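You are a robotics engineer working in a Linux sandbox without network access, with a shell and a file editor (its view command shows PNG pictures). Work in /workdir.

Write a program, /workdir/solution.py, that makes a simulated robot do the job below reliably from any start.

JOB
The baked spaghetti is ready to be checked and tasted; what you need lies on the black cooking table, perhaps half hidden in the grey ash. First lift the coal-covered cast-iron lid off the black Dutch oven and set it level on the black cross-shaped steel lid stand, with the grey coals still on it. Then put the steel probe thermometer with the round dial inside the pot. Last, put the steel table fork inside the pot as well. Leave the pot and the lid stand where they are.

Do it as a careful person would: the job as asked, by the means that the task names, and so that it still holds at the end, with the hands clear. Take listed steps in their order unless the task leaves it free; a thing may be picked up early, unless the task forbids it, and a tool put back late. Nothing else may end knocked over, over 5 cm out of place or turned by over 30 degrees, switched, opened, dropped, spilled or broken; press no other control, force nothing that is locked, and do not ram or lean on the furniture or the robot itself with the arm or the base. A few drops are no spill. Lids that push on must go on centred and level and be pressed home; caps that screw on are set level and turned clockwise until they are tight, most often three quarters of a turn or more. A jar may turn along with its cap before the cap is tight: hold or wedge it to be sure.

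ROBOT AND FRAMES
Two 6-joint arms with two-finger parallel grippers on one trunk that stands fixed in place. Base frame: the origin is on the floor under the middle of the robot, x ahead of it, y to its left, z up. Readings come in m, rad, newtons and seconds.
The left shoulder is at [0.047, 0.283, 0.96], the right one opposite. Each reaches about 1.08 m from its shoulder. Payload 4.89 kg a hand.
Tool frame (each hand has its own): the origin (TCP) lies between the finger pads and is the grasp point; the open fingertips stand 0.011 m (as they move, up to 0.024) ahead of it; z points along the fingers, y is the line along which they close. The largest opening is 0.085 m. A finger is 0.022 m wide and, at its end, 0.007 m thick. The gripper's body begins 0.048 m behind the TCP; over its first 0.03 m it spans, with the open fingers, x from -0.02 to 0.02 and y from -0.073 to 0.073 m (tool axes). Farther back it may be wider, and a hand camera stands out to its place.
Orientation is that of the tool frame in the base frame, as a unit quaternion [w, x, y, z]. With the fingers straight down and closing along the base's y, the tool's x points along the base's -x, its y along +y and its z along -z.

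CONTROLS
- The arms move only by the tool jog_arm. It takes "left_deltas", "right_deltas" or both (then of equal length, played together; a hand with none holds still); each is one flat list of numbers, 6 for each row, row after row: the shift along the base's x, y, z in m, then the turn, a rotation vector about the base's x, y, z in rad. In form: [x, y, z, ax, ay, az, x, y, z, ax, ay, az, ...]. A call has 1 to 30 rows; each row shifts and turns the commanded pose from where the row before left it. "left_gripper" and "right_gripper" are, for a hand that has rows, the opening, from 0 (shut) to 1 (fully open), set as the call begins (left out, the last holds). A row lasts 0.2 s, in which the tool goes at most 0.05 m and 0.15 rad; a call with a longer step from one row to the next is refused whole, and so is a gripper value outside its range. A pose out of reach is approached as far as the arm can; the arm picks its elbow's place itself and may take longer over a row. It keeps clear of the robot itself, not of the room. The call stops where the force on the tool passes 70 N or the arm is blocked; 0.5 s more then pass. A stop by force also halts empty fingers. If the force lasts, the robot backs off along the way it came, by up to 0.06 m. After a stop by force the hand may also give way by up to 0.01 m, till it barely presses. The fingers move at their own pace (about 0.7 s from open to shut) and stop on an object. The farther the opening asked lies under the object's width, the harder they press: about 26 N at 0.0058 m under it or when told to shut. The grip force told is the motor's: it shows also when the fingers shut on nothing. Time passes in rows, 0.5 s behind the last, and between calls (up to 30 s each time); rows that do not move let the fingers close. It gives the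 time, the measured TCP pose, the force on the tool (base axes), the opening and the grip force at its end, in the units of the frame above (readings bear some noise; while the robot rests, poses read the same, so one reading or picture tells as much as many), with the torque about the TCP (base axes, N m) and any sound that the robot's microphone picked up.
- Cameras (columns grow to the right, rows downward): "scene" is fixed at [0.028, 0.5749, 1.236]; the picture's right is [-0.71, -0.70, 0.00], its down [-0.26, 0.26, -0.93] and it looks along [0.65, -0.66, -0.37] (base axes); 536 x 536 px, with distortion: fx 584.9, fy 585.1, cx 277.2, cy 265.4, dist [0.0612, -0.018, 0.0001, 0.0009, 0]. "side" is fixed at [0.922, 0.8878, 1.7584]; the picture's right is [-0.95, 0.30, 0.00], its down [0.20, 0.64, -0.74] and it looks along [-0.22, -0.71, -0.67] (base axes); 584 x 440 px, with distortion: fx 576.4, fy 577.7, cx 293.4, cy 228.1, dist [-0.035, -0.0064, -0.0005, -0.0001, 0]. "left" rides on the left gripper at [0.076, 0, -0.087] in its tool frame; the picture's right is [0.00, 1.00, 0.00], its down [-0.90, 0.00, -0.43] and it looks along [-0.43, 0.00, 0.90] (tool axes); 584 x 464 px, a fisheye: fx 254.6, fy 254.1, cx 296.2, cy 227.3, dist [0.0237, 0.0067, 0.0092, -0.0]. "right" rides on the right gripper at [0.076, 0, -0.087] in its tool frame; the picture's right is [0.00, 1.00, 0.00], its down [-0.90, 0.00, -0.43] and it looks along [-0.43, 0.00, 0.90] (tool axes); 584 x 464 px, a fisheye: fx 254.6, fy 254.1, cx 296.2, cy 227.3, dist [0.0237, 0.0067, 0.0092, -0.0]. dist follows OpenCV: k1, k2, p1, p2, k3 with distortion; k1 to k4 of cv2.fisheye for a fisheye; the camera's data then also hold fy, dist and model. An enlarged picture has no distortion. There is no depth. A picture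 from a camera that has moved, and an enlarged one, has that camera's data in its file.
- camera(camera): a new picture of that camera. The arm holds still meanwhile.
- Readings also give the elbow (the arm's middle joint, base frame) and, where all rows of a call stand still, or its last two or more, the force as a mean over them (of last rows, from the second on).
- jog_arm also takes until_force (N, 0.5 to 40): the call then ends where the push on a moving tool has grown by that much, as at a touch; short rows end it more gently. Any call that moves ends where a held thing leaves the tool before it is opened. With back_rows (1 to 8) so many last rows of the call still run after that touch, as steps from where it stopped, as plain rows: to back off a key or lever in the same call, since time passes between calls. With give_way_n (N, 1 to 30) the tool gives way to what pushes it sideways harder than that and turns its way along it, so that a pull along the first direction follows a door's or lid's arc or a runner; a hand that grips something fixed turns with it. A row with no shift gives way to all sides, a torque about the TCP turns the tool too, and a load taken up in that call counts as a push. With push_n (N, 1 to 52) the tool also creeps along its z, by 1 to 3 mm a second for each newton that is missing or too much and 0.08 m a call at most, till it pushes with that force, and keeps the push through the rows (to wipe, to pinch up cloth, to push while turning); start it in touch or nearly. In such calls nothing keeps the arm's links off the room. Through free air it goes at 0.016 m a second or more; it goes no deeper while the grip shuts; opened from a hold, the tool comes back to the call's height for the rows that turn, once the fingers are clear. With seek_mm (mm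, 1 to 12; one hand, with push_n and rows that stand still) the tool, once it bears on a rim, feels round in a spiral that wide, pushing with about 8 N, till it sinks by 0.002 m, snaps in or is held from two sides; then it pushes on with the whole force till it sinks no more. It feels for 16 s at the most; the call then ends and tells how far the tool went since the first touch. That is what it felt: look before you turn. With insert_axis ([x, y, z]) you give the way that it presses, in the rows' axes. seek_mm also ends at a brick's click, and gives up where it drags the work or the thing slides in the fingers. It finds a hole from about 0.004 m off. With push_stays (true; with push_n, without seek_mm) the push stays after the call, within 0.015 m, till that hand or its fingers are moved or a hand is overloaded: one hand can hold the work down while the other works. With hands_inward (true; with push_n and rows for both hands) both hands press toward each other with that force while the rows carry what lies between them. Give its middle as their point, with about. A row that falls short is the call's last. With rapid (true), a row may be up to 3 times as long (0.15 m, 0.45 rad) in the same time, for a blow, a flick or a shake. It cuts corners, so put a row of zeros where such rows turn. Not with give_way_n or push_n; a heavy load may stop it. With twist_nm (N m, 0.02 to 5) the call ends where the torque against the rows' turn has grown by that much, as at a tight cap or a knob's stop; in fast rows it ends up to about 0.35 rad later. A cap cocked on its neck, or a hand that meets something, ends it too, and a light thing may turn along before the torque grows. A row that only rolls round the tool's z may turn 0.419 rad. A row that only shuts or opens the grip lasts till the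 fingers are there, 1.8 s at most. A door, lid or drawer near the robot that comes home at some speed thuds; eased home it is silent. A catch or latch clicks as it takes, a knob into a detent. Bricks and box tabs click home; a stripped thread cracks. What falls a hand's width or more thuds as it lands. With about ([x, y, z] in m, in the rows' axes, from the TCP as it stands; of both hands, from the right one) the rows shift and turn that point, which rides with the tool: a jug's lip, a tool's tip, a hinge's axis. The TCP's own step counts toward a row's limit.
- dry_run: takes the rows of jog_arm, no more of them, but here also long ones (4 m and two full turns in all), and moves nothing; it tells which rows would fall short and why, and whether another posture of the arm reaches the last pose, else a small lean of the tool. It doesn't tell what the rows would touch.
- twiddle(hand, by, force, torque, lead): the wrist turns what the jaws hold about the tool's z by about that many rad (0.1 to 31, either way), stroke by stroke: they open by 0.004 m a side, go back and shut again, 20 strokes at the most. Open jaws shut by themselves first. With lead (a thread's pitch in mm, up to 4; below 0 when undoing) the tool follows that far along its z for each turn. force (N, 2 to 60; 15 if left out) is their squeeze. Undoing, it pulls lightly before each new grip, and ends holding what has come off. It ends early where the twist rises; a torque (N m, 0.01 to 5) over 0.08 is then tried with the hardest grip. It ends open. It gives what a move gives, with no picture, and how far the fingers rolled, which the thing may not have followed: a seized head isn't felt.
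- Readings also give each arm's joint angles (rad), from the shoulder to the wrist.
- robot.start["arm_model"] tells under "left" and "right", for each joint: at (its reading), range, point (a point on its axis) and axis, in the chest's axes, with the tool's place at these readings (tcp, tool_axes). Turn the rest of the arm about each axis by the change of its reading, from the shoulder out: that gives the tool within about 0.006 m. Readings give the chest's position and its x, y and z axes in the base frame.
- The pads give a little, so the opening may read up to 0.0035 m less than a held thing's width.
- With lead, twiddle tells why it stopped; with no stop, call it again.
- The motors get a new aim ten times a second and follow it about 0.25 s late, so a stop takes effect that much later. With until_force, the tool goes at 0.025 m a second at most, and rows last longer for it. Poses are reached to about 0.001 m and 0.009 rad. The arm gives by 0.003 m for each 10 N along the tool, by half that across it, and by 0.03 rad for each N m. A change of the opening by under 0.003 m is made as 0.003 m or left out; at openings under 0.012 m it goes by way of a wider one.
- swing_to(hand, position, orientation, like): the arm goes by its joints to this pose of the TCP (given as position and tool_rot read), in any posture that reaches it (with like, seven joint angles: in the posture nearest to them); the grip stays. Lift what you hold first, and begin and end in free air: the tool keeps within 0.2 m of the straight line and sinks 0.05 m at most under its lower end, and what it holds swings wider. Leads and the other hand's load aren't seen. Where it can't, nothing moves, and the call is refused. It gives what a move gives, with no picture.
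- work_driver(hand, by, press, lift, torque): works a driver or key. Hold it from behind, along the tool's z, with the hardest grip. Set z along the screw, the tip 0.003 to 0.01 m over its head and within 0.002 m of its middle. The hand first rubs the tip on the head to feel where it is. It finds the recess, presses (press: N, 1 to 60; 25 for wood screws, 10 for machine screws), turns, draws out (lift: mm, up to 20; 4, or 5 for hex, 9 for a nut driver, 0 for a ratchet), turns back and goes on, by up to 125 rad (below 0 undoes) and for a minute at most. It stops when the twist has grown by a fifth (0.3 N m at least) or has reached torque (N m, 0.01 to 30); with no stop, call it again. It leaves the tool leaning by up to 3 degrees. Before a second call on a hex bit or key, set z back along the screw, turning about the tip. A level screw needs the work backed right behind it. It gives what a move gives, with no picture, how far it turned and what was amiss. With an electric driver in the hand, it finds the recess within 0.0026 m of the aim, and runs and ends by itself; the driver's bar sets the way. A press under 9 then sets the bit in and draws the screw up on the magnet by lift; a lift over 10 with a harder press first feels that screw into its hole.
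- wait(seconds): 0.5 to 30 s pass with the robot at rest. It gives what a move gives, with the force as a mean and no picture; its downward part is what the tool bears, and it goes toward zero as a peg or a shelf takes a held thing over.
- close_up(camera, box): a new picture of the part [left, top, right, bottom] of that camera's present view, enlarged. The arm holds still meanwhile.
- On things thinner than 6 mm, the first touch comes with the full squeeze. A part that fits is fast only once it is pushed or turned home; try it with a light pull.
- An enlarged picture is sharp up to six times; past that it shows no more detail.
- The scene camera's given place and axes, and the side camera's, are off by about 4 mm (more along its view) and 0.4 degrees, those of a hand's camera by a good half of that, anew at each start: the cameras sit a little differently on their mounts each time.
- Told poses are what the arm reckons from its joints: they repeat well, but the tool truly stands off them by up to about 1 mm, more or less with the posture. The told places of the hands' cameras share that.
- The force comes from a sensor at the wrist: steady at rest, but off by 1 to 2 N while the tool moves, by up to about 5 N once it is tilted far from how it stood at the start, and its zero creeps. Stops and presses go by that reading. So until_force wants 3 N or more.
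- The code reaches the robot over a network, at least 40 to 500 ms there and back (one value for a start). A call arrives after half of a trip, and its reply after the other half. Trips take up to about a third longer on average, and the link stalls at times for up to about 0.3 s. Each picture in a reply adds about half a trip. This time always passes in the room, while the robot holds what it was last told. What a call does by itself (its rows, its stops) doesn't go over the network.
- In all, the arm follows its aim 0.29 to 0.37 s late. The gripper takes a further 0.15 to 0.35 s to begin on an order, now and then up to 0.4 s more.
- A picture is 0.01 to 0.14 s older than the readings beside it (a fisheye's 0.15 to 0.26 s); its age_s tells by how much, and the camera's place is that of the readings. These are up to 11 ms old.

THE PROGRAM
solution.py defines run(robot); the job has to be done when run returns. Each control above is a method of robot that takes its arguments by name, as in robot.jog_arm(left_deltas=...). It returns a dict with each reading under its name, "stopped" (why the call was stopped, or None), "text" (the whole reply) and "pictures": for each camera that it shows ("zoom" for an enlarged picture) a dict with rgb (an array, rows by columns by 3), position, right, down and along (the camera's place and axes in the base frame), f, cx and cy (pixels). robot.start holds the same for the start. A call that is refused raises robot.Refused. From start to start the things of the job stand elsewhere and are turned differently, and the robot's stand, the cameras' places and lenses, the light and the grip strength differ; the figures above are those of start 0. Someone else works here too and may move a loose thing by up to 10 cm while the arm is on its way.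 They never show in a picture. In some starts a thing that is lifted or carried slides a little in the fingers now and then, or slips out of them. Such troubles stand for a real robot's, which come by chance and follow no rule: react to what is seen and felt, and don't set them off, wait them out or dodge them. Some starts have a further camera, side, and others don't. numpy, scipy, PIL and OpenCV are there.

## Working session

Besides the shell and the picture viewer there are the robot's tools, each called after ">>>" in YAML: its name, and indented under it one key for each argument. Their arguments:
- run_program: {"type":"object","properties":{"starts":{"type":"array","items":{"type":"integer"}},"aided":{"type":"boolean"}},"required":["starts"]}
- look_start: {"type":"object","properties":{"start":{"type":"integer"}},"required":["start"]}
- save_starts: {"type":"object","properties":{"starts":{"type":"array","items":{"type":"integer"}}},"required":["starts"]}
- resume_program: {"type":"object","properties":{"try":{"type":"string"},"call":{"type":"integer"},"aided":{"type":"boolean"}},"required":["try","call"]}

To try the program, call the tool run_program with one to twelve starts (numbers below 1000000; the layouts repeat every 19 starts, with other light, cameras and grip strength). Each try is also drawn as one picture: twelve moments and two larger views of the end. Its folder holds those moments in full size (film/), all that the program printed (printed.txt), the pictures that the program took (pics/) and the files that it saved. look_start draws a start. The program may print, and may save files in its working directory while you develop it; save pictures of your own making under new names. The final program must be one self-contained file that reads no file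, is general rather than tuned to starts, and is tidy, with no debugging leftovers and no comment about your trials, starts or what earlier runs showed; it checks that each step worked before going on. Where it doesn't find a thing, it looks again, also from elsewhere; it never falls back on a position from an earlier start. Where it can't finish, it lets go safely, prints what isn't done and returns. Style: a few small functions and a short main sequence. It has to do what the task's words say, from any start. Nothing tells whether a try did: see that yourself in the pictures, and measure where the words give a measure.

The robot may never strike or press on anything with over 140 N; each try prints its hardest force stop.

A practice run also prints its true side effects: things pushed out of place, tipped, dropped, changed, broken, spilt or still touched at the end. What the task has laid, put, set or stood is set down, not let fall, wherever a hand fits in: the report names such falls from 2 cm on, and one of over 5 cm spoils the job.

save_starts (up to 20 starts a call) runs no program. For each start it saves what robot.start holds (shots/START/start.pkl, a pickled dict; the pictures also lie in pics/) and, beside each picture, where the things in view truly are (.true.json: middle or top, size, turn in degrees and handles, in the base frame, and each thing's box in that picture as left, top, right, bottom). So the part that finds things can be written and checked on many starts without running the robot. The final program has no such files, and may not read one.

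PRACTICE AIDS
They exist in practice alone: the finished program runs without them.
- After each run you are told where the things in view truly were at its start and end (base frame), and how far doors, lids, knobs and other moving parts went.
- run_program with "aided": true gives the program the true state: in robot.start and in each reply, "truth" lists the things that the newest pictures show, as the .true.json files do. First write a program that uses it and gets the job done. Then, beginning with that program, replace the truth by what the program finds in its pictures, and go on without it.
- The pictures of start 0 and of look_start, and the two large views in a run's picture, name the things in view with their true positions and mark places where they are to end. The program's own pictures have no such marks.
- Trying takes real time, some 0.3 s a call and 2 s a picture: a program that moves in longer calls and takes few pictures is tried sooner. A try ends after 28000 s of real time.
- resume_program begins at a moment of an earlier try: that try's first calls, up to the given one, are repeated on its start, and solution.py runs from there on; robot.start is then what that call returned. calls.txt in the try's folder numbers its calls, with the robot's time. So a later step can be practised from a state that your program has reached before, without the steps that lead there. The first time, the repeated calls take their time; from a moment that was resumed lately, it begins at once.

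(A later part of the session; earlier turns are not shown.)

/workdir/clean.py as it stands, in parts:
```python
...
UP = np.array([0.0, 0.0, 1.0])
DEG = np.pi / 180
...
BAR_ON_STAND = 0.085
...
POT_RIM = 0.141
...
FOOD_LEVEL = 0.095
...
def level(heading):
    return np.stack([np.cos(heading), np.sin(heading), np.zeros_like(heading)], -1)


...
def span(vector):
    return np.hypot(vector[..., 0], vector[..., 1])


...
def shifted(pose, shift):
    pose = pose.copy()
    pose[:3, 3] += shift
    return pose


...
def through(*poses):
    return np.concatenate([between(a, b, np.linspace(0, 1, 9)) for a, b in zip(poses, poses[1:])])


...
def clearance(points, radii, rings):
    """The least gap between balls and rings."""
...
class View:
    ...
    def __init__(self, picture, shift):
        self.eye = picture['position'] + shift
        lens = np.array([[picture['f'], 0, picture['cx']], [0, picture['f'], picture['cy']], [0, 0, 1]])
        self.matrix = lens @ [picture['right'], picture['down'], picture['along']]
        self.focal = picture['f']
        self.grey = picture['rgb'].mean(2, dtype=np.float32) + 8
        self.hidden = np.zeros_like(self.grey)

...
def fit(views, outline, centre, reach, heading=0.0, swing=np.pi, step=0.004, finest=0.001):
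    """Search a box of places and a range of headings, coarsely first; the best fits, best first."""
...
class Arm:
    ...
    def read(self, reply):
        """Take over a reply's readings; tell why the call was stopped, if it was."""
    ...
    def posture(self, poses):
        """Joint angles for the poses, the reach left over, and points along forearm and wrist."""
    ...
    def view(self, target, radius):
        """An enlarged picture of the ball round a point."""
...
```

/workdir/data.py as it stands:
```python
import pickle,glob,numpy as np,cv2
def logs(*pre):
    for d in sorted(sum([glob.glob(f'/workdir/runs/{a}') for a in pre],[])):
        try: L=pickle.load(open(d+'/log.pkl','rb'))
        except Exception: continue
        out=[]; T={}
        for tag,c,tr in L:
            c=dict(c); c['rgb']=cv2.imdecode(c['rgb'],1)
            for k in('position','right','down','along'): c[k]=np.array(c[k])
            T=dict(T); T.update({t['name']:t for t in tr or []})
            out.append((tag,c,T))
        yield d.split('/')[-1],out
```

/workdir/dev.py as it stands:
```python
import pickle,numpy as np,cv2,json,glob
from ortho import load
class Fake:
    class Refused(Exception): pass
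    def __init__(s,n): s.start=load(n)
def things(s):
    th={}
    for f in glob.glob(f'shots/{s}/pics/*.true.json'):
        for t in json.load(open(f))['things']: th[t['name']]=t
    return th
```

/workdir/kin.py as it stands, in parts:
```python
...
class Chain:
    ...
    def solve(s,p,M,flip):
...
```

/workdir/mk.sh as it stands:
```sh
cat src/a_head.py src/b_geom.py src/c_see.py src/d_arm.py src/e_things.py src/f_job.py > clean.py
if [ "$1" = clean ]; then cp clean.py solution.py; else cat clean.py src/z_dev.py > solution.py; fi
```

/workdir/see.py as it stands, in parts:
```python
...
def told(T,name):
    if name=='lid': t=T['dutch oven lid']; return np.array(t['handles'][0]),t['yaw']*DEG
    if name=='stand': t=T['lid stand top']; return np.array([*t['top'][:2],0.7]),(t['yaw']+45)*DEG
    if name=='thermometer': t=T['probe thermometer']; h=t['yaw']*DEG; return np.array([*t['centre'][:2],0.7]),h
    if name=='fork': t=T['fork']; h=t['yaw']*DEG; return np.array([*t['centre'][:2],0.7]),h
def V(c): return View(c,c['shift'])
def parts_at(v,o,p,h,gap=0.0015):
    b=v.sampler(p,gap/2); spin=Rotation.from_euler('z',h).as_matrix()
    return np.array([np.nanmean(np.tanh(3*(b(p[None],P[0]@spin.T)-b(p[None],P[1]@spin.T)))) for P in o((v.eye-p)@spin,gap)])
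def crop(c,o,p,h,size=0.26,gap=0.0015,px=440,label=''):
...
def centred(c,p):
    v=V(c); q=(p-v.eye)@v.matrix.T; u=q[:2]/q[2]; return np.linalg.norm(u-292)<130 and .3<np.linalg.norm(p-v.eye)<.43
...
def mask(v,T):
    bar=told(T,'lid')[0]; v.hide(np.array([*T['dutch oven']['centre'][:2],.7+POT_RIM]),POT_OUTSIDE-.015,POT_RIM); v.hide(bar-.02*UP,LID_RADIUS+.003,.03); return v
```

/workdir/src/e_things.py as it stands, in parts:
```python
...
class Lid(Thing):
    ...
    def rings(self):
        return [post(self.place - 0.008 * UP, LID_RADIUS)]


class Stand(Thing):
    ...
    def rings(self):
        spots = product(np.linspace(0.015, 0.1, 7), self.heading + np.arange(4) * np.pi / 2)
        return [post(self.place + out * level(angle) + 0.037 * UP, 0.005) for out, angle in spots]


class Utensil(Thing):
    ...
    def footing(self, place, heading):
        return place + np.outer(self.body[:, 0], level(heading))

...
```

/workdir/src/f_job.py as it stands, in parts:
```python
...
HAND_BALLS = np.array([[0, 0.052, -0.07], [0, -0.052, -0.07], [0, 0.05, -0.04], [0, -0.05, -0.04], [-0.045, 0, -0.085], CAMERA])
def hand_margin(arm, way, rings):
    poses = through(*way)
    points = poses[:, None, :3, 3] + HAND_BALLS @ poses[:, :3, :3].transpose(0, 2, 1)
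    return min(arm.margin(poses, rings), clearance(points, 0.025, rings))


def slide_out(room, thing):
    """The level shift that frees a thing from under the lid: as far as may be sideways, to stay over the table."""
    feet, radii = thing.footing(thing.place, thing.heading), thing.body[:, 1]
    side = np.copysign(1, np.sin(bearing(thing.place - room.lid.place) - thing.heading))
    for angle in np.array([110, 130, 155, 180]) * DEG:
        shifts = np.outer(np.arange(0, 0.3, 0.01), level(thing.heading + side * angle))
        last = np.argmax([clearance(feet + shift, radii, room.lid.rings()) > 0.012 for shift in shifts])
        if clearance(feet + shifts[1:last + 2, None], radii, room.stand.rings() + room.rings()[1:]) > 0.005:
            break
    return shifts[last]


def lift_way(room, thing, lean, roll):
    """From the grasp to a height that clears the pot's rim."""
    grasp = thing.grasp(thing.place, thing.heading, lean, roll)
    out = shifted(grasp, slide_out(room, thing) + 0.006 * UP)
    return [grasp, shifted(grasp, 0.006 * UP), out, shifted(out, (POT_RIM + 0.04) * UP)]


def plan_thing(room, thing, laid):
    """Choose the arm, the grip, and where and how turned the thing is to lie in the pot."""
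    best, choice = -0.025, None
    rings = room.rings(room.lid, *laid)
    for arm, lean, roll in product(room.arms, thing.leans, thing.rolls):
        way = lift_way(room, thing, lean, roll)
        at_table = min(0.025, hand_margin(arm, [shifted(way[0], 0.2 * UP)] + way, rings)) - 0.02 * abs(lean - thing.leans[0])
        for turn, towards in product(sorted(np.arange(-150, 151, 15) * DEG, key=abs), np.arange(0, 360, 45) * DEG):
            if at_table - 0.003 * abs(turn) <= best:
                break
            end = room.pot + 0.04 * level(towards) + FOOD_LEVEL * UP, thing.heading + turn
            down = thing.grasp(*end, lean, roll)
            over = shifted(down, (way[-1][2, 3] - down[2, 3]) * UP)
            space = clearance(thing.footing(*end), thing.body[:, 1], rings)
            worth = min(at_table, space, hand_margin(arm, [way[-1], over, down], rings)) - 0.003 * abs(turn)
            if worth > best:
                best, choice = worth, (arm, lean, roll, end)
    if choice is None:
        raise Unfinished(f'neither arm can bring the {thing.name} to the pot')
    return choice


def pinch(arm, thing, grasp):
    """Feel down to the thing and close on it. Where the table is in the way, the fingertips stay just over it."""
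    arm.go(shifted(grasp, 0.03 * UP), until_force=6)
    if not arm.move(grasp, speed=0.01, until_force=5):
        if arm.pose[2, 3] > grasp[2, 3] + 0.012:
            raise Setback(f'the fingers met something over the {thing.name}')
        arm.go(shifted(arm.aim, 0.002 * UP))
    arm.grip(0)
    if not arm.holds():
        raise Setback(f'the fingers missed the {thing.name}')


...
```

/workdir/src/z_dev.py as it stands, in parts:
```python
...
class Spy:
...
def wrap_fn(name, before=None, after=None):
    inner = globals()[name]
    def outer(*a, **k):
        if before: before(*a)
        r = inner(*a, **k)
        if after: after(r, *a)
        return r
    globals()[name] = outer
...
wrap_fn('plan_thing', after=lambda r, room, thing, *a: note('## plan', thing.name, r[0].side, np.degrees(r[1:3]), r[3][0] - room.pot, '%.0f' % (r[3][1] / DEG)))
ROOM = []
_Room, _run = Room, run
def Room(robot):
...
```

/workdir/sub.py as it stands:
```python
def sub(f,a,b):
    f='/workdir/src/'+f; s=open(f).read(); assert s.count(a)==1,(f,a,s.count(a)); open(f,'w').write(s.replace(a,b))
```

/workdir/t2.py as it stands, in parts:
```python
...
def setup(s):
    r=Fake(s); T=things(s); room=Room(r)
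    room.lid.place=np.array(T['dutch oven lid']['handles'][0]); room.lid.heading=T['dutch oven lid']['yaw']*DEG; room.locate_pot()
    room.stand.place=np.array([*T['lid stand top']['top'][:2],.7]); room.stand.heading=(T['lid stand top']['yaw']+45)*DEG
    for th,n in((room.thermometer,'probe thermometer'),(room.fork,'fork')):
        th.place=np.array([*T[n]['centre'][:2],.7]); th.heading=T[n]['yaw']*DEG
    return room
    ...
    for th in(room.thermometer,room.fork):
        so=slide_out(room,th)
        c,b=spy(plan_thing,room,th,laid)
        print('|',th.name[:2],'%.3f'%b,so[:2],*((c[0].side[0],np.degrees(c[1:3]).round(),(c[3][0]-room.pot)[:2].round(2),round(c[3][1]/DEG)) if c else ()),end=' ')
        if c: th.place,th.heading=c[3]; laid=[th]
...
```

```bash
cd /workdir; sed -n '/plan fork/,$p' runs/027_start72/trace.txt | grep -v swing | cut -c1-170 | head -40; sed -n '/plan thermometer/,/plan fork/p' runs/027_start60/trace.txt | grep -v swing | cut -c1-170
```

```text
## plan fork right [12.  0.] [-0.028  0.028  0.095] 75
218.0 jog_a r [0.477 0.155 0.957] f [0.5 0.9 0.4] g 0.0399 
221.8 jog_a r [0.477 0.155 0.797] f [0.1 0.9 0.7] g 0.0399 
   fit 1 haft 0.80 [0.557 0.158 0.7  ] 2
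## again fork [0.557 0.158 0.7  ] 2 ERR [-3.  3.  0.] 2.3
226.3 jog_a r [0.473 0.154 0.747] f [-0.3  1.   0.4] g 0.0399 
232.4 jog_a r [0.473 0.154 0.717] f [0.6 0.5 0.2] g 0.0399 
235.2 jog_a r [0.473 0.154 0.716] f [0.4 0.7 0.6] g 0.0116 
236.6 jog_a r [0.473 0.154 0.723] f [0.3 1.  0.3] g 0.0116 
241.3 jog_a r [0.423 0.274 0.722] f [ 0.5  0.4 -0.2] g 0.0116 
243.1 jog_a r [0.423 0.274 0.744] f [0.2 0.2 0.2] g 0.0 ght hand): the held thing left the tool; the commanded pose is now the
245.8 jog_a r [0.423 0.274 0.744] f [0.1 0.2 0. ] g 0.0299 
250.8 jog_a r [0.423 0.274 0.98 ] f [0.1 0.7 0.2] g 0.0299 
   fit 2 fork 0.47 [0.504 0.094 0.698] 88 | 0.46 [0.502 0.203 0.702] 92 | 0.44 [0.502 0.256 0.692] 94
   fit 2 haft 0.64 [0.505 0.084 0.695] 87 | 0.60 [0.498 0.257 0.695] 96 | 0.59 [0.498 0.21  0.695] 96
   fit 1 fork 0.60 [0.706 0.348 0.7  ] 0 | 0.57 [0.784 0.402 0.7  ] -179 | 0.57 [0.983 0.44  0.7  ] 21
   fit 1 haft 0.91 [0.706 0.349 0.7  ] 1 | 0.83 [0.785 0.405 0.7  ] -181 | 0.76 [0.81  0.399 0.7  ] -174
   fit 1 fork 0.57 [ 1.109 -0.456  0.7  ] -16 | 0.54 [ 0.84  -0.529  0.7  ] 154 | 0.52 [ 0.968 -0.609  0.7  ] -37
   fit 1 haft 0.84 [ 1.109 -0.457  0.7  ] -17 | 0.74 [ 0.838 -0.53   0.7  ] 155 | 0.74 [ 0.968 -0.609  0.7  ] -37
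   fit 2 fork 0.55 [0.791 0.405 0.693] -180 | 0.50 [0.705 0.349 0.699] 1 | 0.48 [0.655 0.348 0.703] 181
   fit 2 haft 0.77 [0.705 0.348 0.698] 0 | 0.74 [0.791 0.405 0.693] -180 | 0.64 [0.654 0.348 0.704] -180
   fit 2 fork 0.52 [0.79  0.405 0.693] -180 | 0.47 [0.835 0.406 0.692] 1 | 0.46 [0.706 0.349 0.701] 1
   fit 2 haft 0.72 [0.79  0.407 0.692] 179 | 0.71 [0.706 0.351 0.697] 2 | 0.60 [0.835 0.407 0.692] 1
   fit 2 fork 0.49 [ 0.73  -0.468  0.706] 117 | 0.47 [ 0.846 -0.435  0.684] -128 | 0.44 [ 0.741 -0.609  0.695] -138
   fit 2 haft 0.67 [ 0.886 -0.548  0.694] -91 | 0.62 [ 0.888 -0.43   0.693] 89 | 0.59 [ 0.896 -0.566  0.694] -84
   fit 1 fork 0.59 [0.51  0.278 0.7  ] 2 | 0.58 [0.705 0.348 0.7  ] 0 | 0.57 [0.786 0.405 0.7  ] -180
   fit 1 haft 0.92 [0.705 0.348 0.7  ] 0 | 0.74 [0.604 0.349 0.7  ] -181 | 0.73 [0.575 0.353 0.7  ] 175
   fit 1 fork 0.51 [ 0.864 -0.353  0.7  ] 140 | 0.50 [0.706 0.354 0.7  ] 7 | 0.48 [0.441 0.084 0.7  ] -92
   fit 1 haft 0.73 [ 0.917 -0.363  0.7  ] 105 | 0.73 [0.712 0.356 0.7  ] 9 | 0.70 [0.607 0.337 0.7  ] -168
   fit 1 fork 0.49 [ 0.724 -0.608  0.7  ] 87 | 0.48 [ 0.593 -0.475  0.7  ] 48 | 0.48 [ 0.892 -0.389  0.7  ] -120
   fit 1 haft 0.69 [ 0.922 -0.263  0.7  ] 110 | 0.66 [ 0.935 -0.437  0.7  ] -101 | 0.66 [ 1.112 -0.377  0.7  ] 164
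   fit 2 fork 0.55 [0.51  0.275 0.688] 1 | 0.48 [0.503 0.303 0.696] -89 | 0.46 [0.5   0.213 0.704] 93
   fit 2 haft 0.80 [0.507 0.278 0.682] 5 | 0.70 [0.577 0.347 0.696] 181 | 0.69 [0.404 0.273 0.687] -179
   fit 2 fork 0.53 [0.79  0.405 0.693] -180 | 0.50 [0.705 0.349 0.699] 1 | 0.48 [0.654 0.349 0.704] -181
   fit 2 haft 0.77 [0.705 0.348 0.698] 0 | 0.71 [0.79  0.405 0.693] -180 | 0.66 [0.655 0.345 0.703] -176
   fit 2 fork 0.52 [0.792 0.407 0.692] -181 | 0.47 [0.772 0.406 0.694] -180 | 0.47 [0.834 0.407 0.693] 1
   fit 2 haft 0.73 [0.706 0.35  0.699] 1 | 0.73 [0.79  0.407 0.693] 179 | 0.61 [0.827 0.403 0.691] -2
   fit 1 fork 0.61 [0.653 0.348 0.7  ] -179 | 0.55 [0.566 0.341 0.7  ] -175 | 0.53 [0.592 0.348 0.7  ] 180
   fit 1 haft 0.81 [1.057 0.051 0.7  ] -25 | 0.75 [0.786 0.402 0.7  ] -180 | 0.73 [1.064 0.152 0.7  ] -11
   fit 1 fork 0.57 [ 1.068 -0.443  0.7  ] -16 | 0.50 [ 0.84 -0.4   0.7 ] 118 | 0.50 [ 0.81  -0.414  0.7  ] 142
## plan thermometer right [-11. -90.] [0.04  0.    0.095] -89
139.9 jog_a r [ 0.519 -0.063  0.998] f [0.  0.6 0.1] g 0.05 
143.6 jog_a r [ 0.518 -0.063  0.838] f [-0.2  0.4  0.8] g 0.05 
   fit 1 thermometer 0.91 [ 0.52  -0.122  0.7  ] -89
## again thermometer [ 0.52  -0.122  0.7  ] -89 ERR [ 0. -1.  0.] 0.6
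147.8 jog_a r [ 0.519 -0.065  0.788] f [-0.2  0.8  1.1] g 0.0504 
153.7 jog_a r [ 0.52  -0.065  0.757] f [0.  0.1 0.6] g 0.05 
157.0 jog_a r [ 0.52  -0.065  0.757] f [0.1 0.1 0.7] g 0.0096 
158.3 jog_a r [ 0.52  -0.065  0.763] f [-0.1  0.4 -0.3] g 0.0096 
159.6 jog_a r [ 0.52  -0.065  0.763] f [ 0.   0.6 -0.3] g 0.0096 
165.4 jog_a r [ 0.519 -0.065  0.944] f [-0.1  0.2 -0.4] g 0.0096 
171.5 jog_a r [ 0.775 -0.247  0.944] f [-0.5  0.6 -0.2] g 0.0096 
173.4 jog_a r [ 0.775 -0.248  0.897] f [0.2 0.6 0.6] g 0.0096 
176.5 jog_a r [ 0.775 -0.248  0.871] f [0.2 0.1 0.7] g 0.0096 
181.6 jog_a r [ 0.776 -0.248  0.855] f [-0.1  0.2  2.4] g 0.0096 ight hand): the force on the tool changed by as much as was asked; the
184.3 jog_a r [ 0.776 -0.248  0.855] f [0.  0.3 0.6] g 0.0304 
188.6 jog_a r [ 0.776 -0.247  1.054] f [-0.4  0.2  0.2] g 0.0304 
191.5 jog_a r [ 0.776 -0.247  1.054] f [-0.4  0.   0.4] g 0.0 
194.8 jog_a r [ 0.776 -0.247  1.054] f [-0.3  0.2  0.3] g 0.0853 
## plan fork right [12.  0.] [-0.028  0.028  0.095] 75
```

```bash
cd /workdir; cat mont.py; cat > t12.py <<'E'
from see import *
ims=[]
for name,L in logs('027_start72'):
    for i,(tag,c,T) in enumerate(L):
        if 'fork' in tag and 'fork' in T:
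            p,h=told(T,'fork')
            if centred(c,p) or True:
                v=V(c); q=(p-v.eye)@v.matrix.T; u=q[:2]/q[2]
                if np.abs(u-292).max()<200 and np.linalg.norm(p-v.eye)<.55: ims.append(crop(c,None,p,h,label=f'{i} {tag}',px=400)); print(i,tag,T['fork']['centre'],T['fork'].get('tilt'))
cv2.imwrite('v/a.png',np.vstack([np.hstack((ims+[ims[0]*0]*8)[k:k+4]) for k in (0,4)]))
E
python3 t12.py
```

```text
import sys,cv2,numpy as np
def mont(ims,cols,out,scale=1.0):
    h=max(i.shape[0] for i in ims); w=max(i.shape[1] for i in ims)
    rows=(len(ims)+cols-1)//cols
    M=np.zeros((rows*h,cols*w,3),np.uint8)
    for k,i in enumerate(ims):
        if i.ndim==2: i=cv2.cvtColor(i,cv2.COLOR_GRAY2BGR)
        M[k//cols*h:k//cols*h+i.shape[0],k%cols*w:k%cols*w+i.shape[1]]=i
    if scale!=1: M=cv2.resize(M,None,fx=scale,fy=scale,interpolation=cv2.INTER_AREA if scale<1 else cv2.INTER_CUBIC)
    cv2.imwrite(out,M)
if __name__=='__main__':
    mont([cv2.imread(f) for f in sys.argv[4:]],int(sys.argv[2]),sys.argv[1],float(sys.argv[3]))
8 find fork [0.56, 0.155, 0.71] 1
9 find fork [0.56, 0.155, 0.71] 1
16 near fork [0.56, 0.155, 0.71] 1
17 find fork [0.507, 0.278, 0.705] 8
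18 find fork [0.507, 0.278, 0.705] 8
30 find fork [0.507, 0.278, 0.705] 8
31 find fork [0.507, 0.278, 0.705] 8
40 find fork [0.507, 0.278, 0.705] 8
41 find fork [0.507, 0.278, 0.705] 8
```

View /workdir/v/a.png

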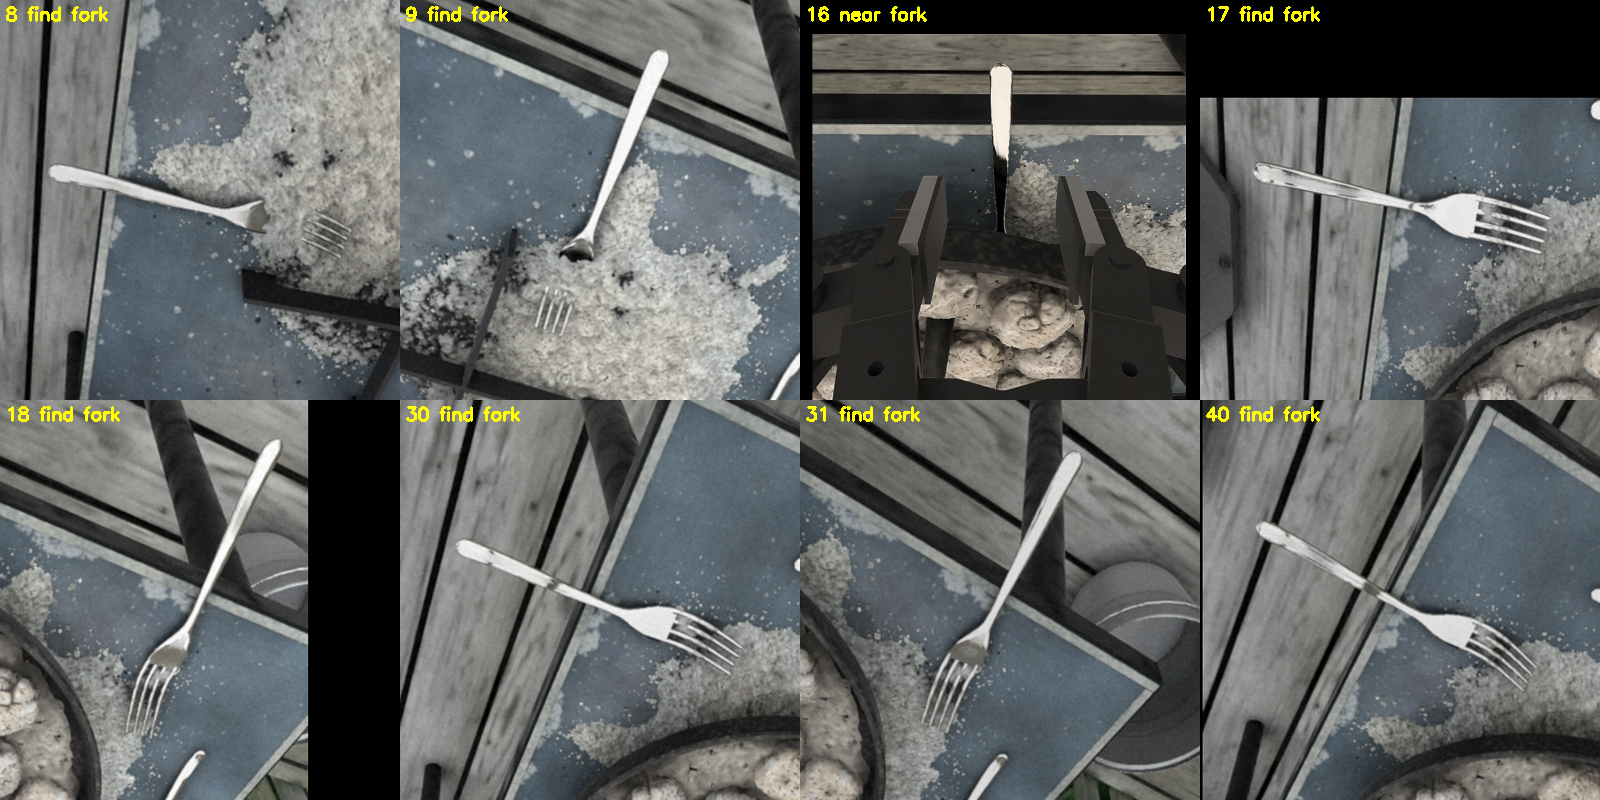

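```bash
cd /workdir; cat > t13.py <<'E'
from see import *
import pickle
# collect pairs of close views with truth
pairs=[]
for name,L in logs('026_*','027_*'):
    C=[(tag,c,T) for tag,c,T in L]
    for (ta,a,T),(tb,b,_) in zip(C,C[1:]):
        if ta==tb and ta.startswith('find') and 'dutch oven lid' in T and 'dutch oven' in T:
            # crossing of the two optical axes with the table
            pa,pb=[c['position']+c['along']*(0.7-c['position'][2])/c['along'][2] for c in(a,b)]
            if np.linalg.norm(pa-pb)<0.03 and abs(a['position'][2]-1.12)<.01: pairs.append((name,ta,a,b,T,(pa+pb)/2))
print(len(pairs)); pickle.dump(pairs,open('v/pairs.pkl','wb'))
for name,tag,a,b,T,g in pairs:
    if tag!='find fork': continue
    vs=[mask(V(c),T) for c in(a,b)]
    fs=fit(vs,fork_outline,g,[.1,.1,.008]); p,h=told(T,'fork')
    for f in fs[:2]:
        true=span(f.place-p)<.012
        if true or f.score>.54: print(name[-2:],'T' if true else 'F','%.2f'%f.score,f.place[:2],(np.nanmean([parts_at(v,fork_outline,f.place,f.heading) for v in vs],0)*100).round().astype(int))
E
python3 t13.py
```

```text
0
```

```bash
cd /workdir; python3 - <<'E'
from see import *
for name,L in logs('027_start72'):
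    for tag,a,T in L[:12]:
        print(tag,a['position'],a['position']+a['along']*(0.7-a['position'][2])/a['along'][2],a['f'],a['cx'],a['cy'],a['rgb'].shape,list(T)[:5])
E
```

```text
start [0.345 0.5   1.308] [0.634 0.499 0.7  ] 375.3 292.4 132.0 (584, 584, 3) ['dutch oven lid', 'lid stand top', 'probe thermometer', 'dutch oven', 'fork']
start [ 0.345 -0.5    1.306] [ 0.636 -0.502  0.7  ] 375.4 289.7 131.8 (584, 584, 3) ['dutch oven lid', 'lid stand top', 'probe thermometer', 'dutch oven', 'fork']
find lid [0.565 0.293 1.29 ] [1.11  0.159 0.7  ] 322.6 296.2 463.2 (584, 584, 3) ['dutch oven lid', 'lid stand top', 'probe thermometer', 'dutch oven', 'fork']
find lid [ 0.565 -0.294  1.289] [ 1.106 -0.159  0.7  ] 322.7 293.6 462.1 (584, 584, 3) ['dutch oven lid', 'lid stand top', 'probe thermometer', 'dutch oven', 'fork']
find lid [ 0.561 -0.278  1.2  ] [ 0.88 -0.63  0.7 ] 480.9 296.7 497.9 (584, 584, 3) ['dutch oven lid', 'lid stand top', 'probe thermometer', 'dutch oven', 'fork']
find lid [ 0.569 -0.525  1.201] [ 0.862 -0.149  0.7  ] 483.2 295.3 498.7 (584, 584, 3) ['dutch oven lid', 'lid stand top', 'probe thermometer', 'dutch oven', 'fork']
find thermometer [ 0.324 -0.059  1.119] [ 0.708 -0.172  0.7  ] 648.0 294.3 542.1 (584, 584, 3) ['dutch oven lid', 'lid stand top', 'probe thermometer', 'dutch oven', 'fork']
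find thermometer [ 0.497 -0.32   1.12 ] [0.543 0.075 0.7  ] 648.0 294.3 540.6 (584, 584, 3) ['dutch oven lid', 'lid stand top', 'probe thermometer', 'dutch oven', 'fork']
find fork [0.517 0.354 1.121] [ 0.599 -0.036  0.7  ] 648.0 290.9 541.9 (584, 584, 3) ['dutch oven lid', 'lid stand top', 'probe thermometer', 'dutch oven', 'fork']
find fork [0.37  0.078 1.12 ] [0.742 0.227 0.7  ] 642.8 292.6 542.1 (584, 584, 3) ['dutch oven lid', 'lid stand top', 'probe thermometer', 'dutch oven', 'fork']
find lid stand [0.666 0.31  1.12 ] [ 0.769 -0.077  0.7  ] 644.2 292.6 540.6 (584, 584, 3) ['dutch oven lid', 'lid stand top', 'probe thermometer', 'dutch oven', 'fork']
find lid stand [0.533 0.026 1.12 ] [0.895 0.195 0.7  ] 644.2 296.0 540.9 (584, 584, 3) ['dutch oven lid', 'lid stand top', 'probe thermometer', 'dutch oven', 'fork']
```

```bash
cd /workdir; python3 - <<'E'
s=open('t13.py').read()
s=s.replace("pa,pb=[c['position']+c['along']*(0.7-c['position'][2])/c['along'][2] for c in(a,b)]","pa,pb=[c['position']+r*(0.7-c['position'][2])/r[2] for c in(a,b) for r in [np.linalg.solve(V(c).matrix,[292,292,1])]]").replace("<0.03 and","<0.06 and")
open('t13.py','w').write(s)
E
python3 t13.py
```

```text
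80
38 T 0.74 [0.611 0.206] [94 96 97 96 95 76 98 57 87 51 65 76 71]
42 T 0.68 [0.71  0.207] [95 83 88 83 81 82 90 77 96 29 71 50 54]
42 F 0.61 [ 0.754 -0.497] [                  98                   48                   89                   91                   50                   79                   95                   95                   93                   60
                   73                   26 -9223372036854775808]
42 F 0.59 [ 0.841 -0.493] [                  93                   26                   55                   97                   54                   85                   60                   92                   97                   98
                   57                   62 -9223372036854775808]
48 T 0.75 [0.762 0.305] [93 91 97 94 97 49 84 79 94 53 80 83 69]
58 T 0.71 [0.562 0.304] [93 83 90 91 93 68 98 69 88 58 52 63 61]
59 T 0.76 [0.712 0.254] [95 95 98 98 98 66 85 88 95 57 71 73 58]
60 T 0.74 [0.562 0.155] [89 97 97 96 95 75 92 58 77 63 72 67 65]
62 T 0.75 [0.663 0.254] [93 85 95 93 95 72 94 80 85 55 72 68 60]
63 T 0.70 [0.711 0.205] [94 93 98 96 97 84 86 88 93 32 68 59 50]
64 T 0.71 [0.66  0.205] [94 95 94 93 92 71 82 68 91 34 66 67 72]
65 T 0.72 [0.762 0.106] [94 85 94 90 92 80 95 64 90 46 68 61 66]
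66 T 0.72 [0.762 0.104] [92 66 95 95 95 81 98 72 90 58 53 61 66]
68 T 0.72 [0.611 0.204] [96 95 99 98 98 94 97 85 89 35 61 59 57]
69 T 0.70 [0.711 0.205] [90 79 91 93 92 71 94 64 88 57 66 56 45]
70 T 0.70 [0.561 0.256] [94 91 94 92 90 76 87 67 96 30 68 65 65]
71 T 0.72 [0.611 0.204] [93 81 98 97 96 80 94 64 83 54 63 65 58]
72 T 0.71 [0.561 0.154] [89 88 96 90 91 83 96 58 80 61 63 50 56]
72 F 0.57 [0.79  0.405] [ 90  99 100  95  91  48  60  81  83  63  78  26  -6]
72 F 0.59 [ 0.725 -0.545] [                  96                   98                   97                   98                   98                   91                   93                   74                   92 -9223372036854775808
 -9223372036854775808 -9223372036854775808 -9223372036854775808]
72 T 0.57 [0.511 0.281] [87 78 94 83 95 65 56 72 58 17 56 37 42]
72 F 0.57 [0.79  0.406] [ 90  93 100  95  89  51  62  79  83  62  77  28  -9]
72 T 0.59 [0.51  0.279] [67 64 82 86 96 68 44 80 55 44 49 60 41]
```

```bash
cd /workdir; python3 - <<'E'
from sub import sub
s=open('src/f_job.py').read()
a=s.index('def slide_out'); b=s.index('def plan_thing')
s=s[:a]+'''def slide_out(room, arm, thing, grasp):
    """The level shift before the lift: out from under the lid, and off the table's edge in case the thing slips."""
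    feet, radii = thing.footing(thing.place, thing.heading), thing.body[:, 1]
    tall, low = room.rings(room.lid), room.rings(room.stand)
    body_gap = min(0.005, clearance(feet, radii, low[1:]) - 0.002)
    hand_gap = min(0.015, hand_margin(arm, [grasp, grasp], tall) - 0.002)
    shifts = np.vstack([np.outer(np.arange(0, 0.25, 0.01), level(angle * DEG)) for angle in range(0, 360, 10)])
    off_middle = np.abs(thing.place + shifts - room.stand.place)[:, 0]
    for shift in shifts[np.argsort(np.maximum(off_middle, 0.15) + 0.3 * span(shifts))]:
        if (clearance(feet + shift, radii, tall[1:]) > 0.012
                and clearance(np.linspace(feet, feet + shift, 25), radii, low[1:]) > body_gap
                and hand_margin(arm, [grasp, shifted(grasp, shift)], tall) > hand_gap):
            return shift
    return np.zeros(3)


def lift_way(room, arm, thing, lean, roll):
    """From the grasp to a height that clears the pot's rim."""
    grasp = thing.grasp(thing.place, thing.heading, lean, roll)
    out = shifted(grasp, slide_out(room, arm, thing, grasp) + 0.006 * UP)
    return [grasp, shifted(grasp, 0.006 * UP), out, shifted(out, (POT_RIM + 0.04) * UP)]


'''+s[b:]
s=s.replace("lift_way(room, thing, lean, roll)","lift_way(room, arm, thing, lean, roll)")
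open('src/f_job.py','w').write(s)
sub('f_job.py','''    pinch(arm, thing, grasp)
''','''    pinch(arm, thing, grasp)
    thing.place = thing.place + (way[-1] - grasp)[:3, 3] * [1, 1, 0]
''')
sub('z_dev.py',"ROOM = []\n","wrap_fn('lay_down', after=lambda r, arm, thing, down: (tag('laid ' + thing.name), arm.view(np.array([*ROOM[0].pot[:2], 0.8]), 0.17), tag('carry')))\nROOM = []\n")
s=open('t2.py').read()
s=s.replace("        so=slide_out(room,th)\n","").replace("        print('|',th","        so=slide_out(room,c[0],th,th.grasp(th.place,th.heading,c[1],c[2]))\n        print('|',th")
open('t2.py','w').write(s)
E
sh mk.sh; python3 t2.py 2>&1 | cut -d'|' -f2,3
```

```text
 th 0.007 [0.006 0.008] r [-11. -90.] [0.04 0.  ] -90 | fo 0.011 [0.026 0.148] r [12.  0.] [-0.03  0.03] 75 3s
 th 0.021 [0.04 0.  ] l [-11. -90.] [0.03 0.03] -90 | fo 0.005 [0.026 0.148] l [0. 0.] [-0.03 -0.03] -45 1s
 th 0.021 [ 0.049 -0.009] r [-11. -90.] [0.04 0.  ] -90 | fo 0.002 [0.026 0.148] l [12.  0.] [-0.03 -0.03] -60 4s
 th 0.021 [0.04 0.  ] r [-11. -90.] [0.04 0.  ] -90 | fo 0.011 [0.026 0.148] r [12.  0.] [-0.03  0.03] 75 3s
 th 0.021 [ 0.049 -0.009] r [-11. -90.] [0.04 0.  ] -90 | fo -0.003 [0.   0.15] r [ 24. 180.] [-0.03 -0.03] -60 3s
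 th 0.025 [0.03 0.  ] r [-11. -90.] [0.04 0.  ] -90 | fo 0.006 [-0.044  0.122] r [12.  0.] [-0.03  0.03] 75 2s
 th 0.021 [ 0.049 -0.009] r [-11. -90.] [0.04 0.  ] -90 | fo -0.003 [0.   0.15] r [ 24. 180.] [-0.03 -0.03] -60 4s
 th 0.021 [ 0.049 -0.009] r [-11. -90.] [0.04 0.  ] -90 | fo -0.003 [0.026 0.148] r [ 24. 180.] [-0.03 -0.03] -60 3s
 th 0.016 [ 0.007 -0.039] r [-11. -90.] [0.04 0.  ] -90 | fo 0.011 [0.026 0.031] r [0. 0.] [-0.03  0.03] 75 3s
 th 0.021 [ 0.049 -0.009] r [-11. -90.] [0.   0.04] -90 | fo 0.004 [0.026 0.148] r [12.  0.] [0.04 0.  ] 75 3s
 th -0.009 [0.019 0.023] r [-11. -90.] [-0.04  0.  ] 15 | fo -0.007 [-0.1    0.084] r [ 24. 180.] [0.03 0.03] -30 3s
 th 0.021 [ 0.049 -0.009] r [-11. -90.] [0.04 0.  ] -90 | fo 0.011 [0.026 0.148] r [12.  0.] [-0.03  0.03] 75 3s
 th 0.021 [ 0.049 -0.009] r [-11. -90.] [0.04 0.  ] -90 | fo -0.003 [0.   0.15] r [ 24. 180.] [-0.03 -0.03] -60 3s
 th 0.021 [ 0.049 -0.009] r [-11. -90.] [0.04 0.  ] -90 | fo 0.005 [0.026 0.148] l [0. 0.] [-0.03 -0.03] -60 2s
 th 0.024 [0.03  0.005] r [-11. -90.] [0.04 0.  ] -90 | fo 0.011 [0.026 0.148] r [12.  0.] [-0.03  0.03] 75 3s
 th 0.021 [ 0.049 -0.009] r [-11. -90.] [0.04 0.  ] -90 | fo 0.011 [0.026 0.148] r [12.  0.] [-0.03  0.03] 75 2s
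 th 0.021 [ 0.049 -0.009] r [-11. -90.] [0.04 0.  ] -90 | fo 0.011 [0.026 0.148] r [12.  0.] [-0.03  0.03] 75 3s
 th 0.021 [ 0.049 -0.009] r [-11. -90.] [0.04 0.  ] -90 | fo 0.005 [0.026 0.148] l [0. 0.] [-0.03 -0.03] -60 2s
 th 0.021 [ 0.049 -0.009] r [-11. -90.] [0.04 0.  ] -90 | fo 0.005 [-0.024  0.138] r [12.  0.] [-0.03  0.03] 75 3s
```

```bash
cd /workdir; cat > t14.py <<'E'
from t2 import *
def terms(arm,way,rings):
    poses=through(*way); joints,spare,points=arm.posture(poses)
    free=np.minimum(joints-arm.limits[:,0],arm.limits[:,1]-joints)[:,[0,1,4,5,6]].min(0)
    pts=poses[:,None,:3,3]+HAND_BALLS@poses[:,:3,:3].transpose(0,2,1)
    return 'spare %.3f free %s links %.3f hand %.3f jump %.1f'%(2*spare,(0.2*free).min().round(3),clearance(points,arm.RADII,rings),clearance(pts,.025,rings),np.abs(np.diff(joints,axis=0)).max())
for s in(4,7,5,10,2):
    room=setup(s); room.lid.place=room.stand.place+[-.012,0,BAR_ON_STAND]; th=room.fork; print(s,room.pot,room.stand.place)
    for arm in room.arms:
      for lean in(0,12):
        way=lift_way(room,arm,th,lean*DEG,0); print(' ',arm.side,lean,(way[2]-way[1])[:2,3],terms(arm,[shifted(way[0],.2*UP)]+way,room.rings(room.lid)))
E
python3 t14.py
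```

```text
4 [ 0.886 -0.323  0.7  ] [0.87 0.16 0.7 ]
  left 0 [0.026 0.148] spare 0.572 free 0.251 links 0.036 hand 0.008 jump 0.1
  left 12 [0.026 0.148] spare 0.680 free 0.251 links 0.055 hand 0.028 jump 0.1
  right 0 [-0.044  0.122] spare -0.013 free 0.114 links 0.036 hand 0.008 jump 0.1
  right 12 [-0.024  0.138] spare 0.003 free 0.114 links 0.055 hand 0.028 jump 0.1
7 [ 0.756 -0.357  0.7  ] [0.82 0.16 0.7 ]
  left 0 [0.026 0.148] spare 0.660 free 0.263 links 0.036 hand 0.008 jump 0.1
  left 12 [0.026 0.148] spare 0.768 free 0.262 links 0.055 hand 0.028 jump 0.1
  right 0 [-0.024  0.138] spare -0.006 free 0.119 links 0.036 hand 0.008 jump 0.1
  right 12 [0.026 0.148] spare -0.014 free 0.103 links 0.055 hand 0.028 jump 0.2
5 [ 0.748 -0.274  0.7  ] [0.82 0.21 0.7 ]
  left 0 [0.026 0.148] spare 0.692 free 0.268 links 0.036 hand 0.008 jump 0.1
  left 12 [0.026 0.148] spare 0.804 free 0.265 links 0.055 hand 0.028 jump 0.1
  right 0 [-0.065  0.113] spare -0.006 free 0.119 links 0.036 hand 0.008 jump 0.1
  right 12 [-0.044  0.122] spare 0.014 free 0.121 links 0.055 hand 0.028 jump 0.1
10 [ 0.938 -0.088  0.7  ] [0.92 0.26 0.7 ]
  left 0 [0.026 0.148] spare 0.507 free 0.242 links 0.035 hand 0.007 jump 0.1
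  left 12 [0.026 0.148] spare 0.621 free 0.246 links 0.054 hand 0.027 jump 0.1
  right 0 [-0.113  0.065] spare -0.100 free 0.077 links 0.035 hand 0.007 jump 0.0
  right 12 [-0.113  0.065] spare -0.028 free 0.093 links 0.054 hand 0.027 jump 0.1
2 [ 0.831 -0.273  0.7  ] [0.87 0.21 0.7 ]
  left 0 [0.026 0.148] spare 0.602 free 0.255 links 0.036 hand 0.008 jump 0.1
  left 12 [0.026 0.148] spare 0.714 free 0.255 links 0.055 hand 0.028 jump 0.1
  right 0 [-0.084  0.1  ] spare -0.016 free 0.112 links 0.036 hand 0.008 jump 0.1
  right 12 [-0.065  0.113] spare 0.003 free 0.114 links 0.055 hand 0.028 jump 0.1
```

```bash
cd /workdir; cat >> t14.py <<'E'
print()
for s in(4,5,9,10,2):
    room=setup(s); room.lid.place=room.stand.place+[-.012,0,BAR_ON_STAND]; th=room.fork; print(s,room.pot,room.stand.place)
    for arm in room.arms:
      for lean,roll in((12,0),(20,0),(28,0),(20,180),(28,180),(36,180),(-12,0),(-24,0)):
        way=lift_way(room,arm,th,lean*DEG,roll*DEG); rings=room.rings(room.lid)
        at=hand_margin(arm,[shifted(way[0],.2*UP)]+way,rings)
        best=(-9,)
        for turn,towards in product(np.arange(-150,151,15)*DEG,np.arange(0,360,45)*DEG):
            end=room.pot+0.04*level(towards)+FOOD_LEVEL*UP,th.heading+turn
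            down=th.grasp(*end,lean*DEG,roll*DEG); over=shifted(down,(way[-1][2,3]-down[2,3])*UP)
            m=min(clearance(th.footing(*end),th.body[:,1],rings),hand_margin(arm,[over,down],rings))
            if m>best[0]: best=(m,turn/DEG,towards/DEG,terms(arm,[over,down],rings))
        if best[0]>-.02 and at>-.03: print(' ',arm.side,lean,roll,(way[2]-way[1])[:2,3],'table %.3f'%at,'pot %.3f %.0f %.0f'%best[:3],best[3])
E
python3 t14.py | sed -n '/^$/,$p'
```

```text
4 [ 0.886 -0.323  0.7  ] [0.87 0.16 0.7 ]
  left 20 0 [0.026 0.148] table 0.029 pot -0.016 -45 135 spare 0.013 free 0.127 links 0.024 hand -0.016 jump 0.0
  left 28 0 [0.026 0.148] table 0.026 pot -0.011 -45 225 spare -0.002 free 0.104 links 0.019 hand -0.011 jump 0.1
  left 20 180 [-0.128  0.023] table 0.013 pot -0.016 -45 135 spare 0.013 free 0.023 links 0.024 hand -0.016 jump 0.0
  left 28 180 [-0.128  0.023] table 0.013 pot -0.011 -45 225 spare -0.002 free 0.012 links 0.019 hand -0.011 jump 0.1
  left 36 180 [-0.128  0.023] table 0.013 pot -0.013 -45 0 spare -0.013 free 0.022 links 0.017 hand -0.013 jump 0.0
  right 12 0 [-0.024  0.138] table 0.003 pot 0.015 0 45 spare 0.353 free 0.232 links 0.057 hand 0.015 jump 0.0
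  right 20 0 [0.   0.15] table -0.003 pot 0.002 -45 315 spare 0.302 free 0.217 links 0.055 hand 0.002 jump 0.0
  right 28 0 [0.026 0.148] table 0.010 pot -0.011 -45 225 spare 0.446 free 0.204 links 0.019 hand -0.011 jump 0.0
  right 20 180 [0.   0.15] table -0.003 pot 0.015 -45 270 spare 0.362 free 0.145 links 0.044 hand 0.015 jump 0.0
  right 28 180 [0.026 0.148] table 0.010 pot 0.008 60 45 spare 0.314 free 0.218 links 0.039 hand 0.008 jump 0.0
  right 36 180 [0.026 0.148] table 0.022 pot -0.004 45 45 spare 0.445 free 0.17 links 0.025 hand -0.004 jump 0.0
5 [ 0.748 -0.274  0.7  ] [0.82 0.21 0.7 ]
  left 12 0 [0.026 0.148] table 0.028 pot 0.015 -90 225 spare 0.050 free 0.156 links 0.057 hand 0.015 jump 0.0
  left 20 0 [0.026 0.148] table 0.029 pot 0.002 -45 315 spare 0.121 free 0.17 links 0.055 hand 0.002 jump 0.0
  left 28 0 [0.026 0.148] table 0.026 pot -0.011 -45 225 spare 0.261 free 0.195 links 0.019 hand -0.011 jump 0.0
  left 20 180 [-0.138 -0.024] table -0.004 pot 0.015 -45 0 spare 0.144 free 0.018 links 0.044 hand 0.015 jump 0.0
  left 28 180 [-0.138 -0.024] table -0.004 pot 0.008 -75 270 spare 0.154 free 0.123 links 0.039 hand 0.008 jump 0.0
  left 36 180 [-0.138 -0.024] table -0.004 pot -0.004 0 0 spare 0.115 free 0.12 links 0.025 hand -0.004 jump 0.0
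  left -12 0 [0.026 0.148] table -0.011 pot -0.016 -45 135 spare -0.016 free 0.118 links 0.047 hand 0.006 jump 0.1
  left -24 0 [0.026 0.148] table -0.027 pot -0.015 135 135 spare -0.015 free 0.009 links 0.091 hand 0.073 jump 0.0
  right 12 0 [-0.044  0.122] table 0.014 pot 0.015 -90 225 spare 0.391 free 0.238 links 0.057 hand 0.015 jump 0.0
  right 20 0 [-0.024  0.138] table 0.003 pot 0.002 -45 315 spare 0.531 free 0.223 links 0.055 hand 0.002 jump 0.0
  right 28 0 [-0.024  0.138] table 0.026 pot -0.011 -135 315 spare -0.003 free 0.099 links 0.019 hand -0.011 jump 0.1
  right 20 180 [-0.024  0.138] table 0.003 pot 0.015 45 90 spare 0.668 free 0.157 links 0.044 hand 0.015 jump 0.0
  right 28 180 [-0.024  0.138] table 0.026 pot 0.008 60 45 spare 0.590 free 0.228 links 0.039 hand 0.008 jump 0.0
  right 36 180 [0.   0.15] table 0.020 pot -0.004 90 90 spare 0.436 free 0.247 links 0.025 hand -0.004 jump 0.0
  right -12 0 [-0.084  0.1  ] table -0.025 pot 0.023 -15 45 spare 0.367 free 0.251 links 0.081 hand 0.029 jump 0.0
9 [ 0.933 -0.405  0.7  ] [0.92 0.06 0.7 ]
  right 12 0 [0.026 0.148] table 0.026 pot 0.015 0 45 spare 0.279 free 0.217 links 0.057 hand 0.015 jump 0.0
  right 20 0 [0.026 0.148] table 0.029 pot 0.002 -45 315 spare 0.241 free 0.203 links 0.055 hand 0.002 jump 0.0
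  right 28 0 [0.026 0.148] table 0.026 pot -0.011 -45 225 spare 0.394 free 0.212 links 0.019 hand -0.011 jump 0.0
  right 20 180 [0.026 0.148] table 0.029 pot 0.015 -45 270 spare 0.300 free 0.123 links 0.044 hand 0.015 jump 0.0
  right 28 180 [0.026 0.148] table 0.026 pot 0.008 75 90 spare 0.155 free 0.187 links 0.039 hand 0.008 jump 0.0
  right 36 180 [0.026 0.148] table 0.022 pot -0.004 0 0 spare 0.448 free 0.011 links 0.025 hand -0.004 jump 0.0
10 [ 0.938 -0.088  0.7  ] [0.92 0.26 0.7 ]
  left 12 0 [0.026 0.148] table 0.027 pot 0.015 -30 270 spare 0.016 free 0.138 links 0.050 hand 0.015 jump 0.0
  left 20 0 [0.026 0.148] table 0.029 pot 0.002 -45 315 spare 0.038 free 0.141 links 0.055 hand 0.002 jump 0.0
  left 28 0 [0.026 0.148] table 0.026 pot -0.011 -45 225 spare 0.198 free 0.182 links 0.019 hand -0.011 jump 0.0
  left 20 180 [0.026 0.148] table -0.011 pot 0.015 -45 270 spare 0.076 free 0.063 links 0.044 hand 0.015 jump 0.0
  left 28 180 [0.026 0.148] table -0.011 pot 0.008 -75 270 spare 0.028 free 0.133 links 0.039 hand 0.008 jump 0.0
  left 36 180 [0.026 0.148] table -0.011 pot -0.004 0 0 spare 0.104 free 0.062 links 0.025 hand -0.004 jump 0.0
  right 12 0 [-0.113  0.065] table -0.028 pot 0.015 0 45 spare 0.113 free 0.175 links 0.057 hand 0.015 jump 0.0
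  right 20 0 [-0.113  0.065] table 0.017 pot 0.002 -45 315 spare 0.034 free 0.145 links 0.055 hand 0.002 jump 0.0
  right 28 0 [-0.1    0.084] table 0.020 pot -0.011 -45 225 spare 0.153 free 0.179 links 0.019 hand -0.011 jump 0.0
  right 20 180 [-0.113  0.065] table 0.017 pot 0.015 -45 270 spare 0.094 free 0.168 links 0.044 hand 0.015 jump 0.0
  right 28 180 [-0.1    0.084] table 0.020 pot 0.008 60 45 spare 0.170 free 0.167 links 0.039 hand 0.008 jump 0.0
  right 36 180 [-0.1    0.084] table 0.022 pot -0.004 0 0 spare 0.285 free 0.027 links 0.025 hand -0.004 jump 0.0
2 [ 0.831 -0.273  0.7  ] [0.87 0.21 0.7 ]
  left 12 0 [0.026 0.148] table 0.028 pot 0.005 -60 225 spare 0.005 free 0.132 links 0.044 hand 0.008 jump 0.1
  left 20 0 [0.026 0.148] table 0.029 pot 0.002 -45 315 spare 0.002 free 0.12 links 0.055 hand 0.002 jump 0.1
  left 28 0 [0.026 0.148] table 0.026 pot -0.011 -45 225 spare 0.147 free 0.168 links 0.019 hand -0.011 jump 0.0
  left 20 180 [-0.138 -0.024] table -0.006 pot 0.015 -45 0 spare 0.021 free 0.028 links 0.044 hand 0.015 jump 0.0
  left 28 180 [-0.138 -0.024] table -0.005 pot 0.008 -75 270 spare 0.026 free 0.129 links 0.039 hand 0.008 jump 0.0
  left 36 180 [-0.138 -0.024] table -0.006 pot -0.004 0 0 spare 0.012 free 0.107 links 0.025 hand -0.004 jump 0.0
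  right 12 0 [-0.065  0.113] table 0.003 pot 0.015 -90 225 spare 0.238 free 0.216 links 0.057 hand 0.015 jump 0.0
  right 20 0 [-0.044  0.122] table 0.003 pot 0.002 -45 315 spare 0.377 free 0.224 links 0.055 hand 0.002 jump 0.0
  right 28 0 [-0.044  0.122] table 0.026 pot -0.011 -45 225 spare 0.514 free 0.199 links 0.019 hand -0.011 jump 0.0
  right 20 180 [-0.044  0.122] table 0.003 pot 0.015 45 90 spare 0.506 free 0.154 links 0.044 hand 0.015 jump 0.0
  right 28 180 [-0.044  0.122] table 0.026 pot 0.008 60 45 spare 0.427 free 0.222 links 0.039 hand 0.008 jump 0.0
  right 36 180 [-0.024  0.138] table 0.019 pot -0.004 90 90 spare 0.275 free 0.214 links 0.025 hand -0.004 jump 0.0
```

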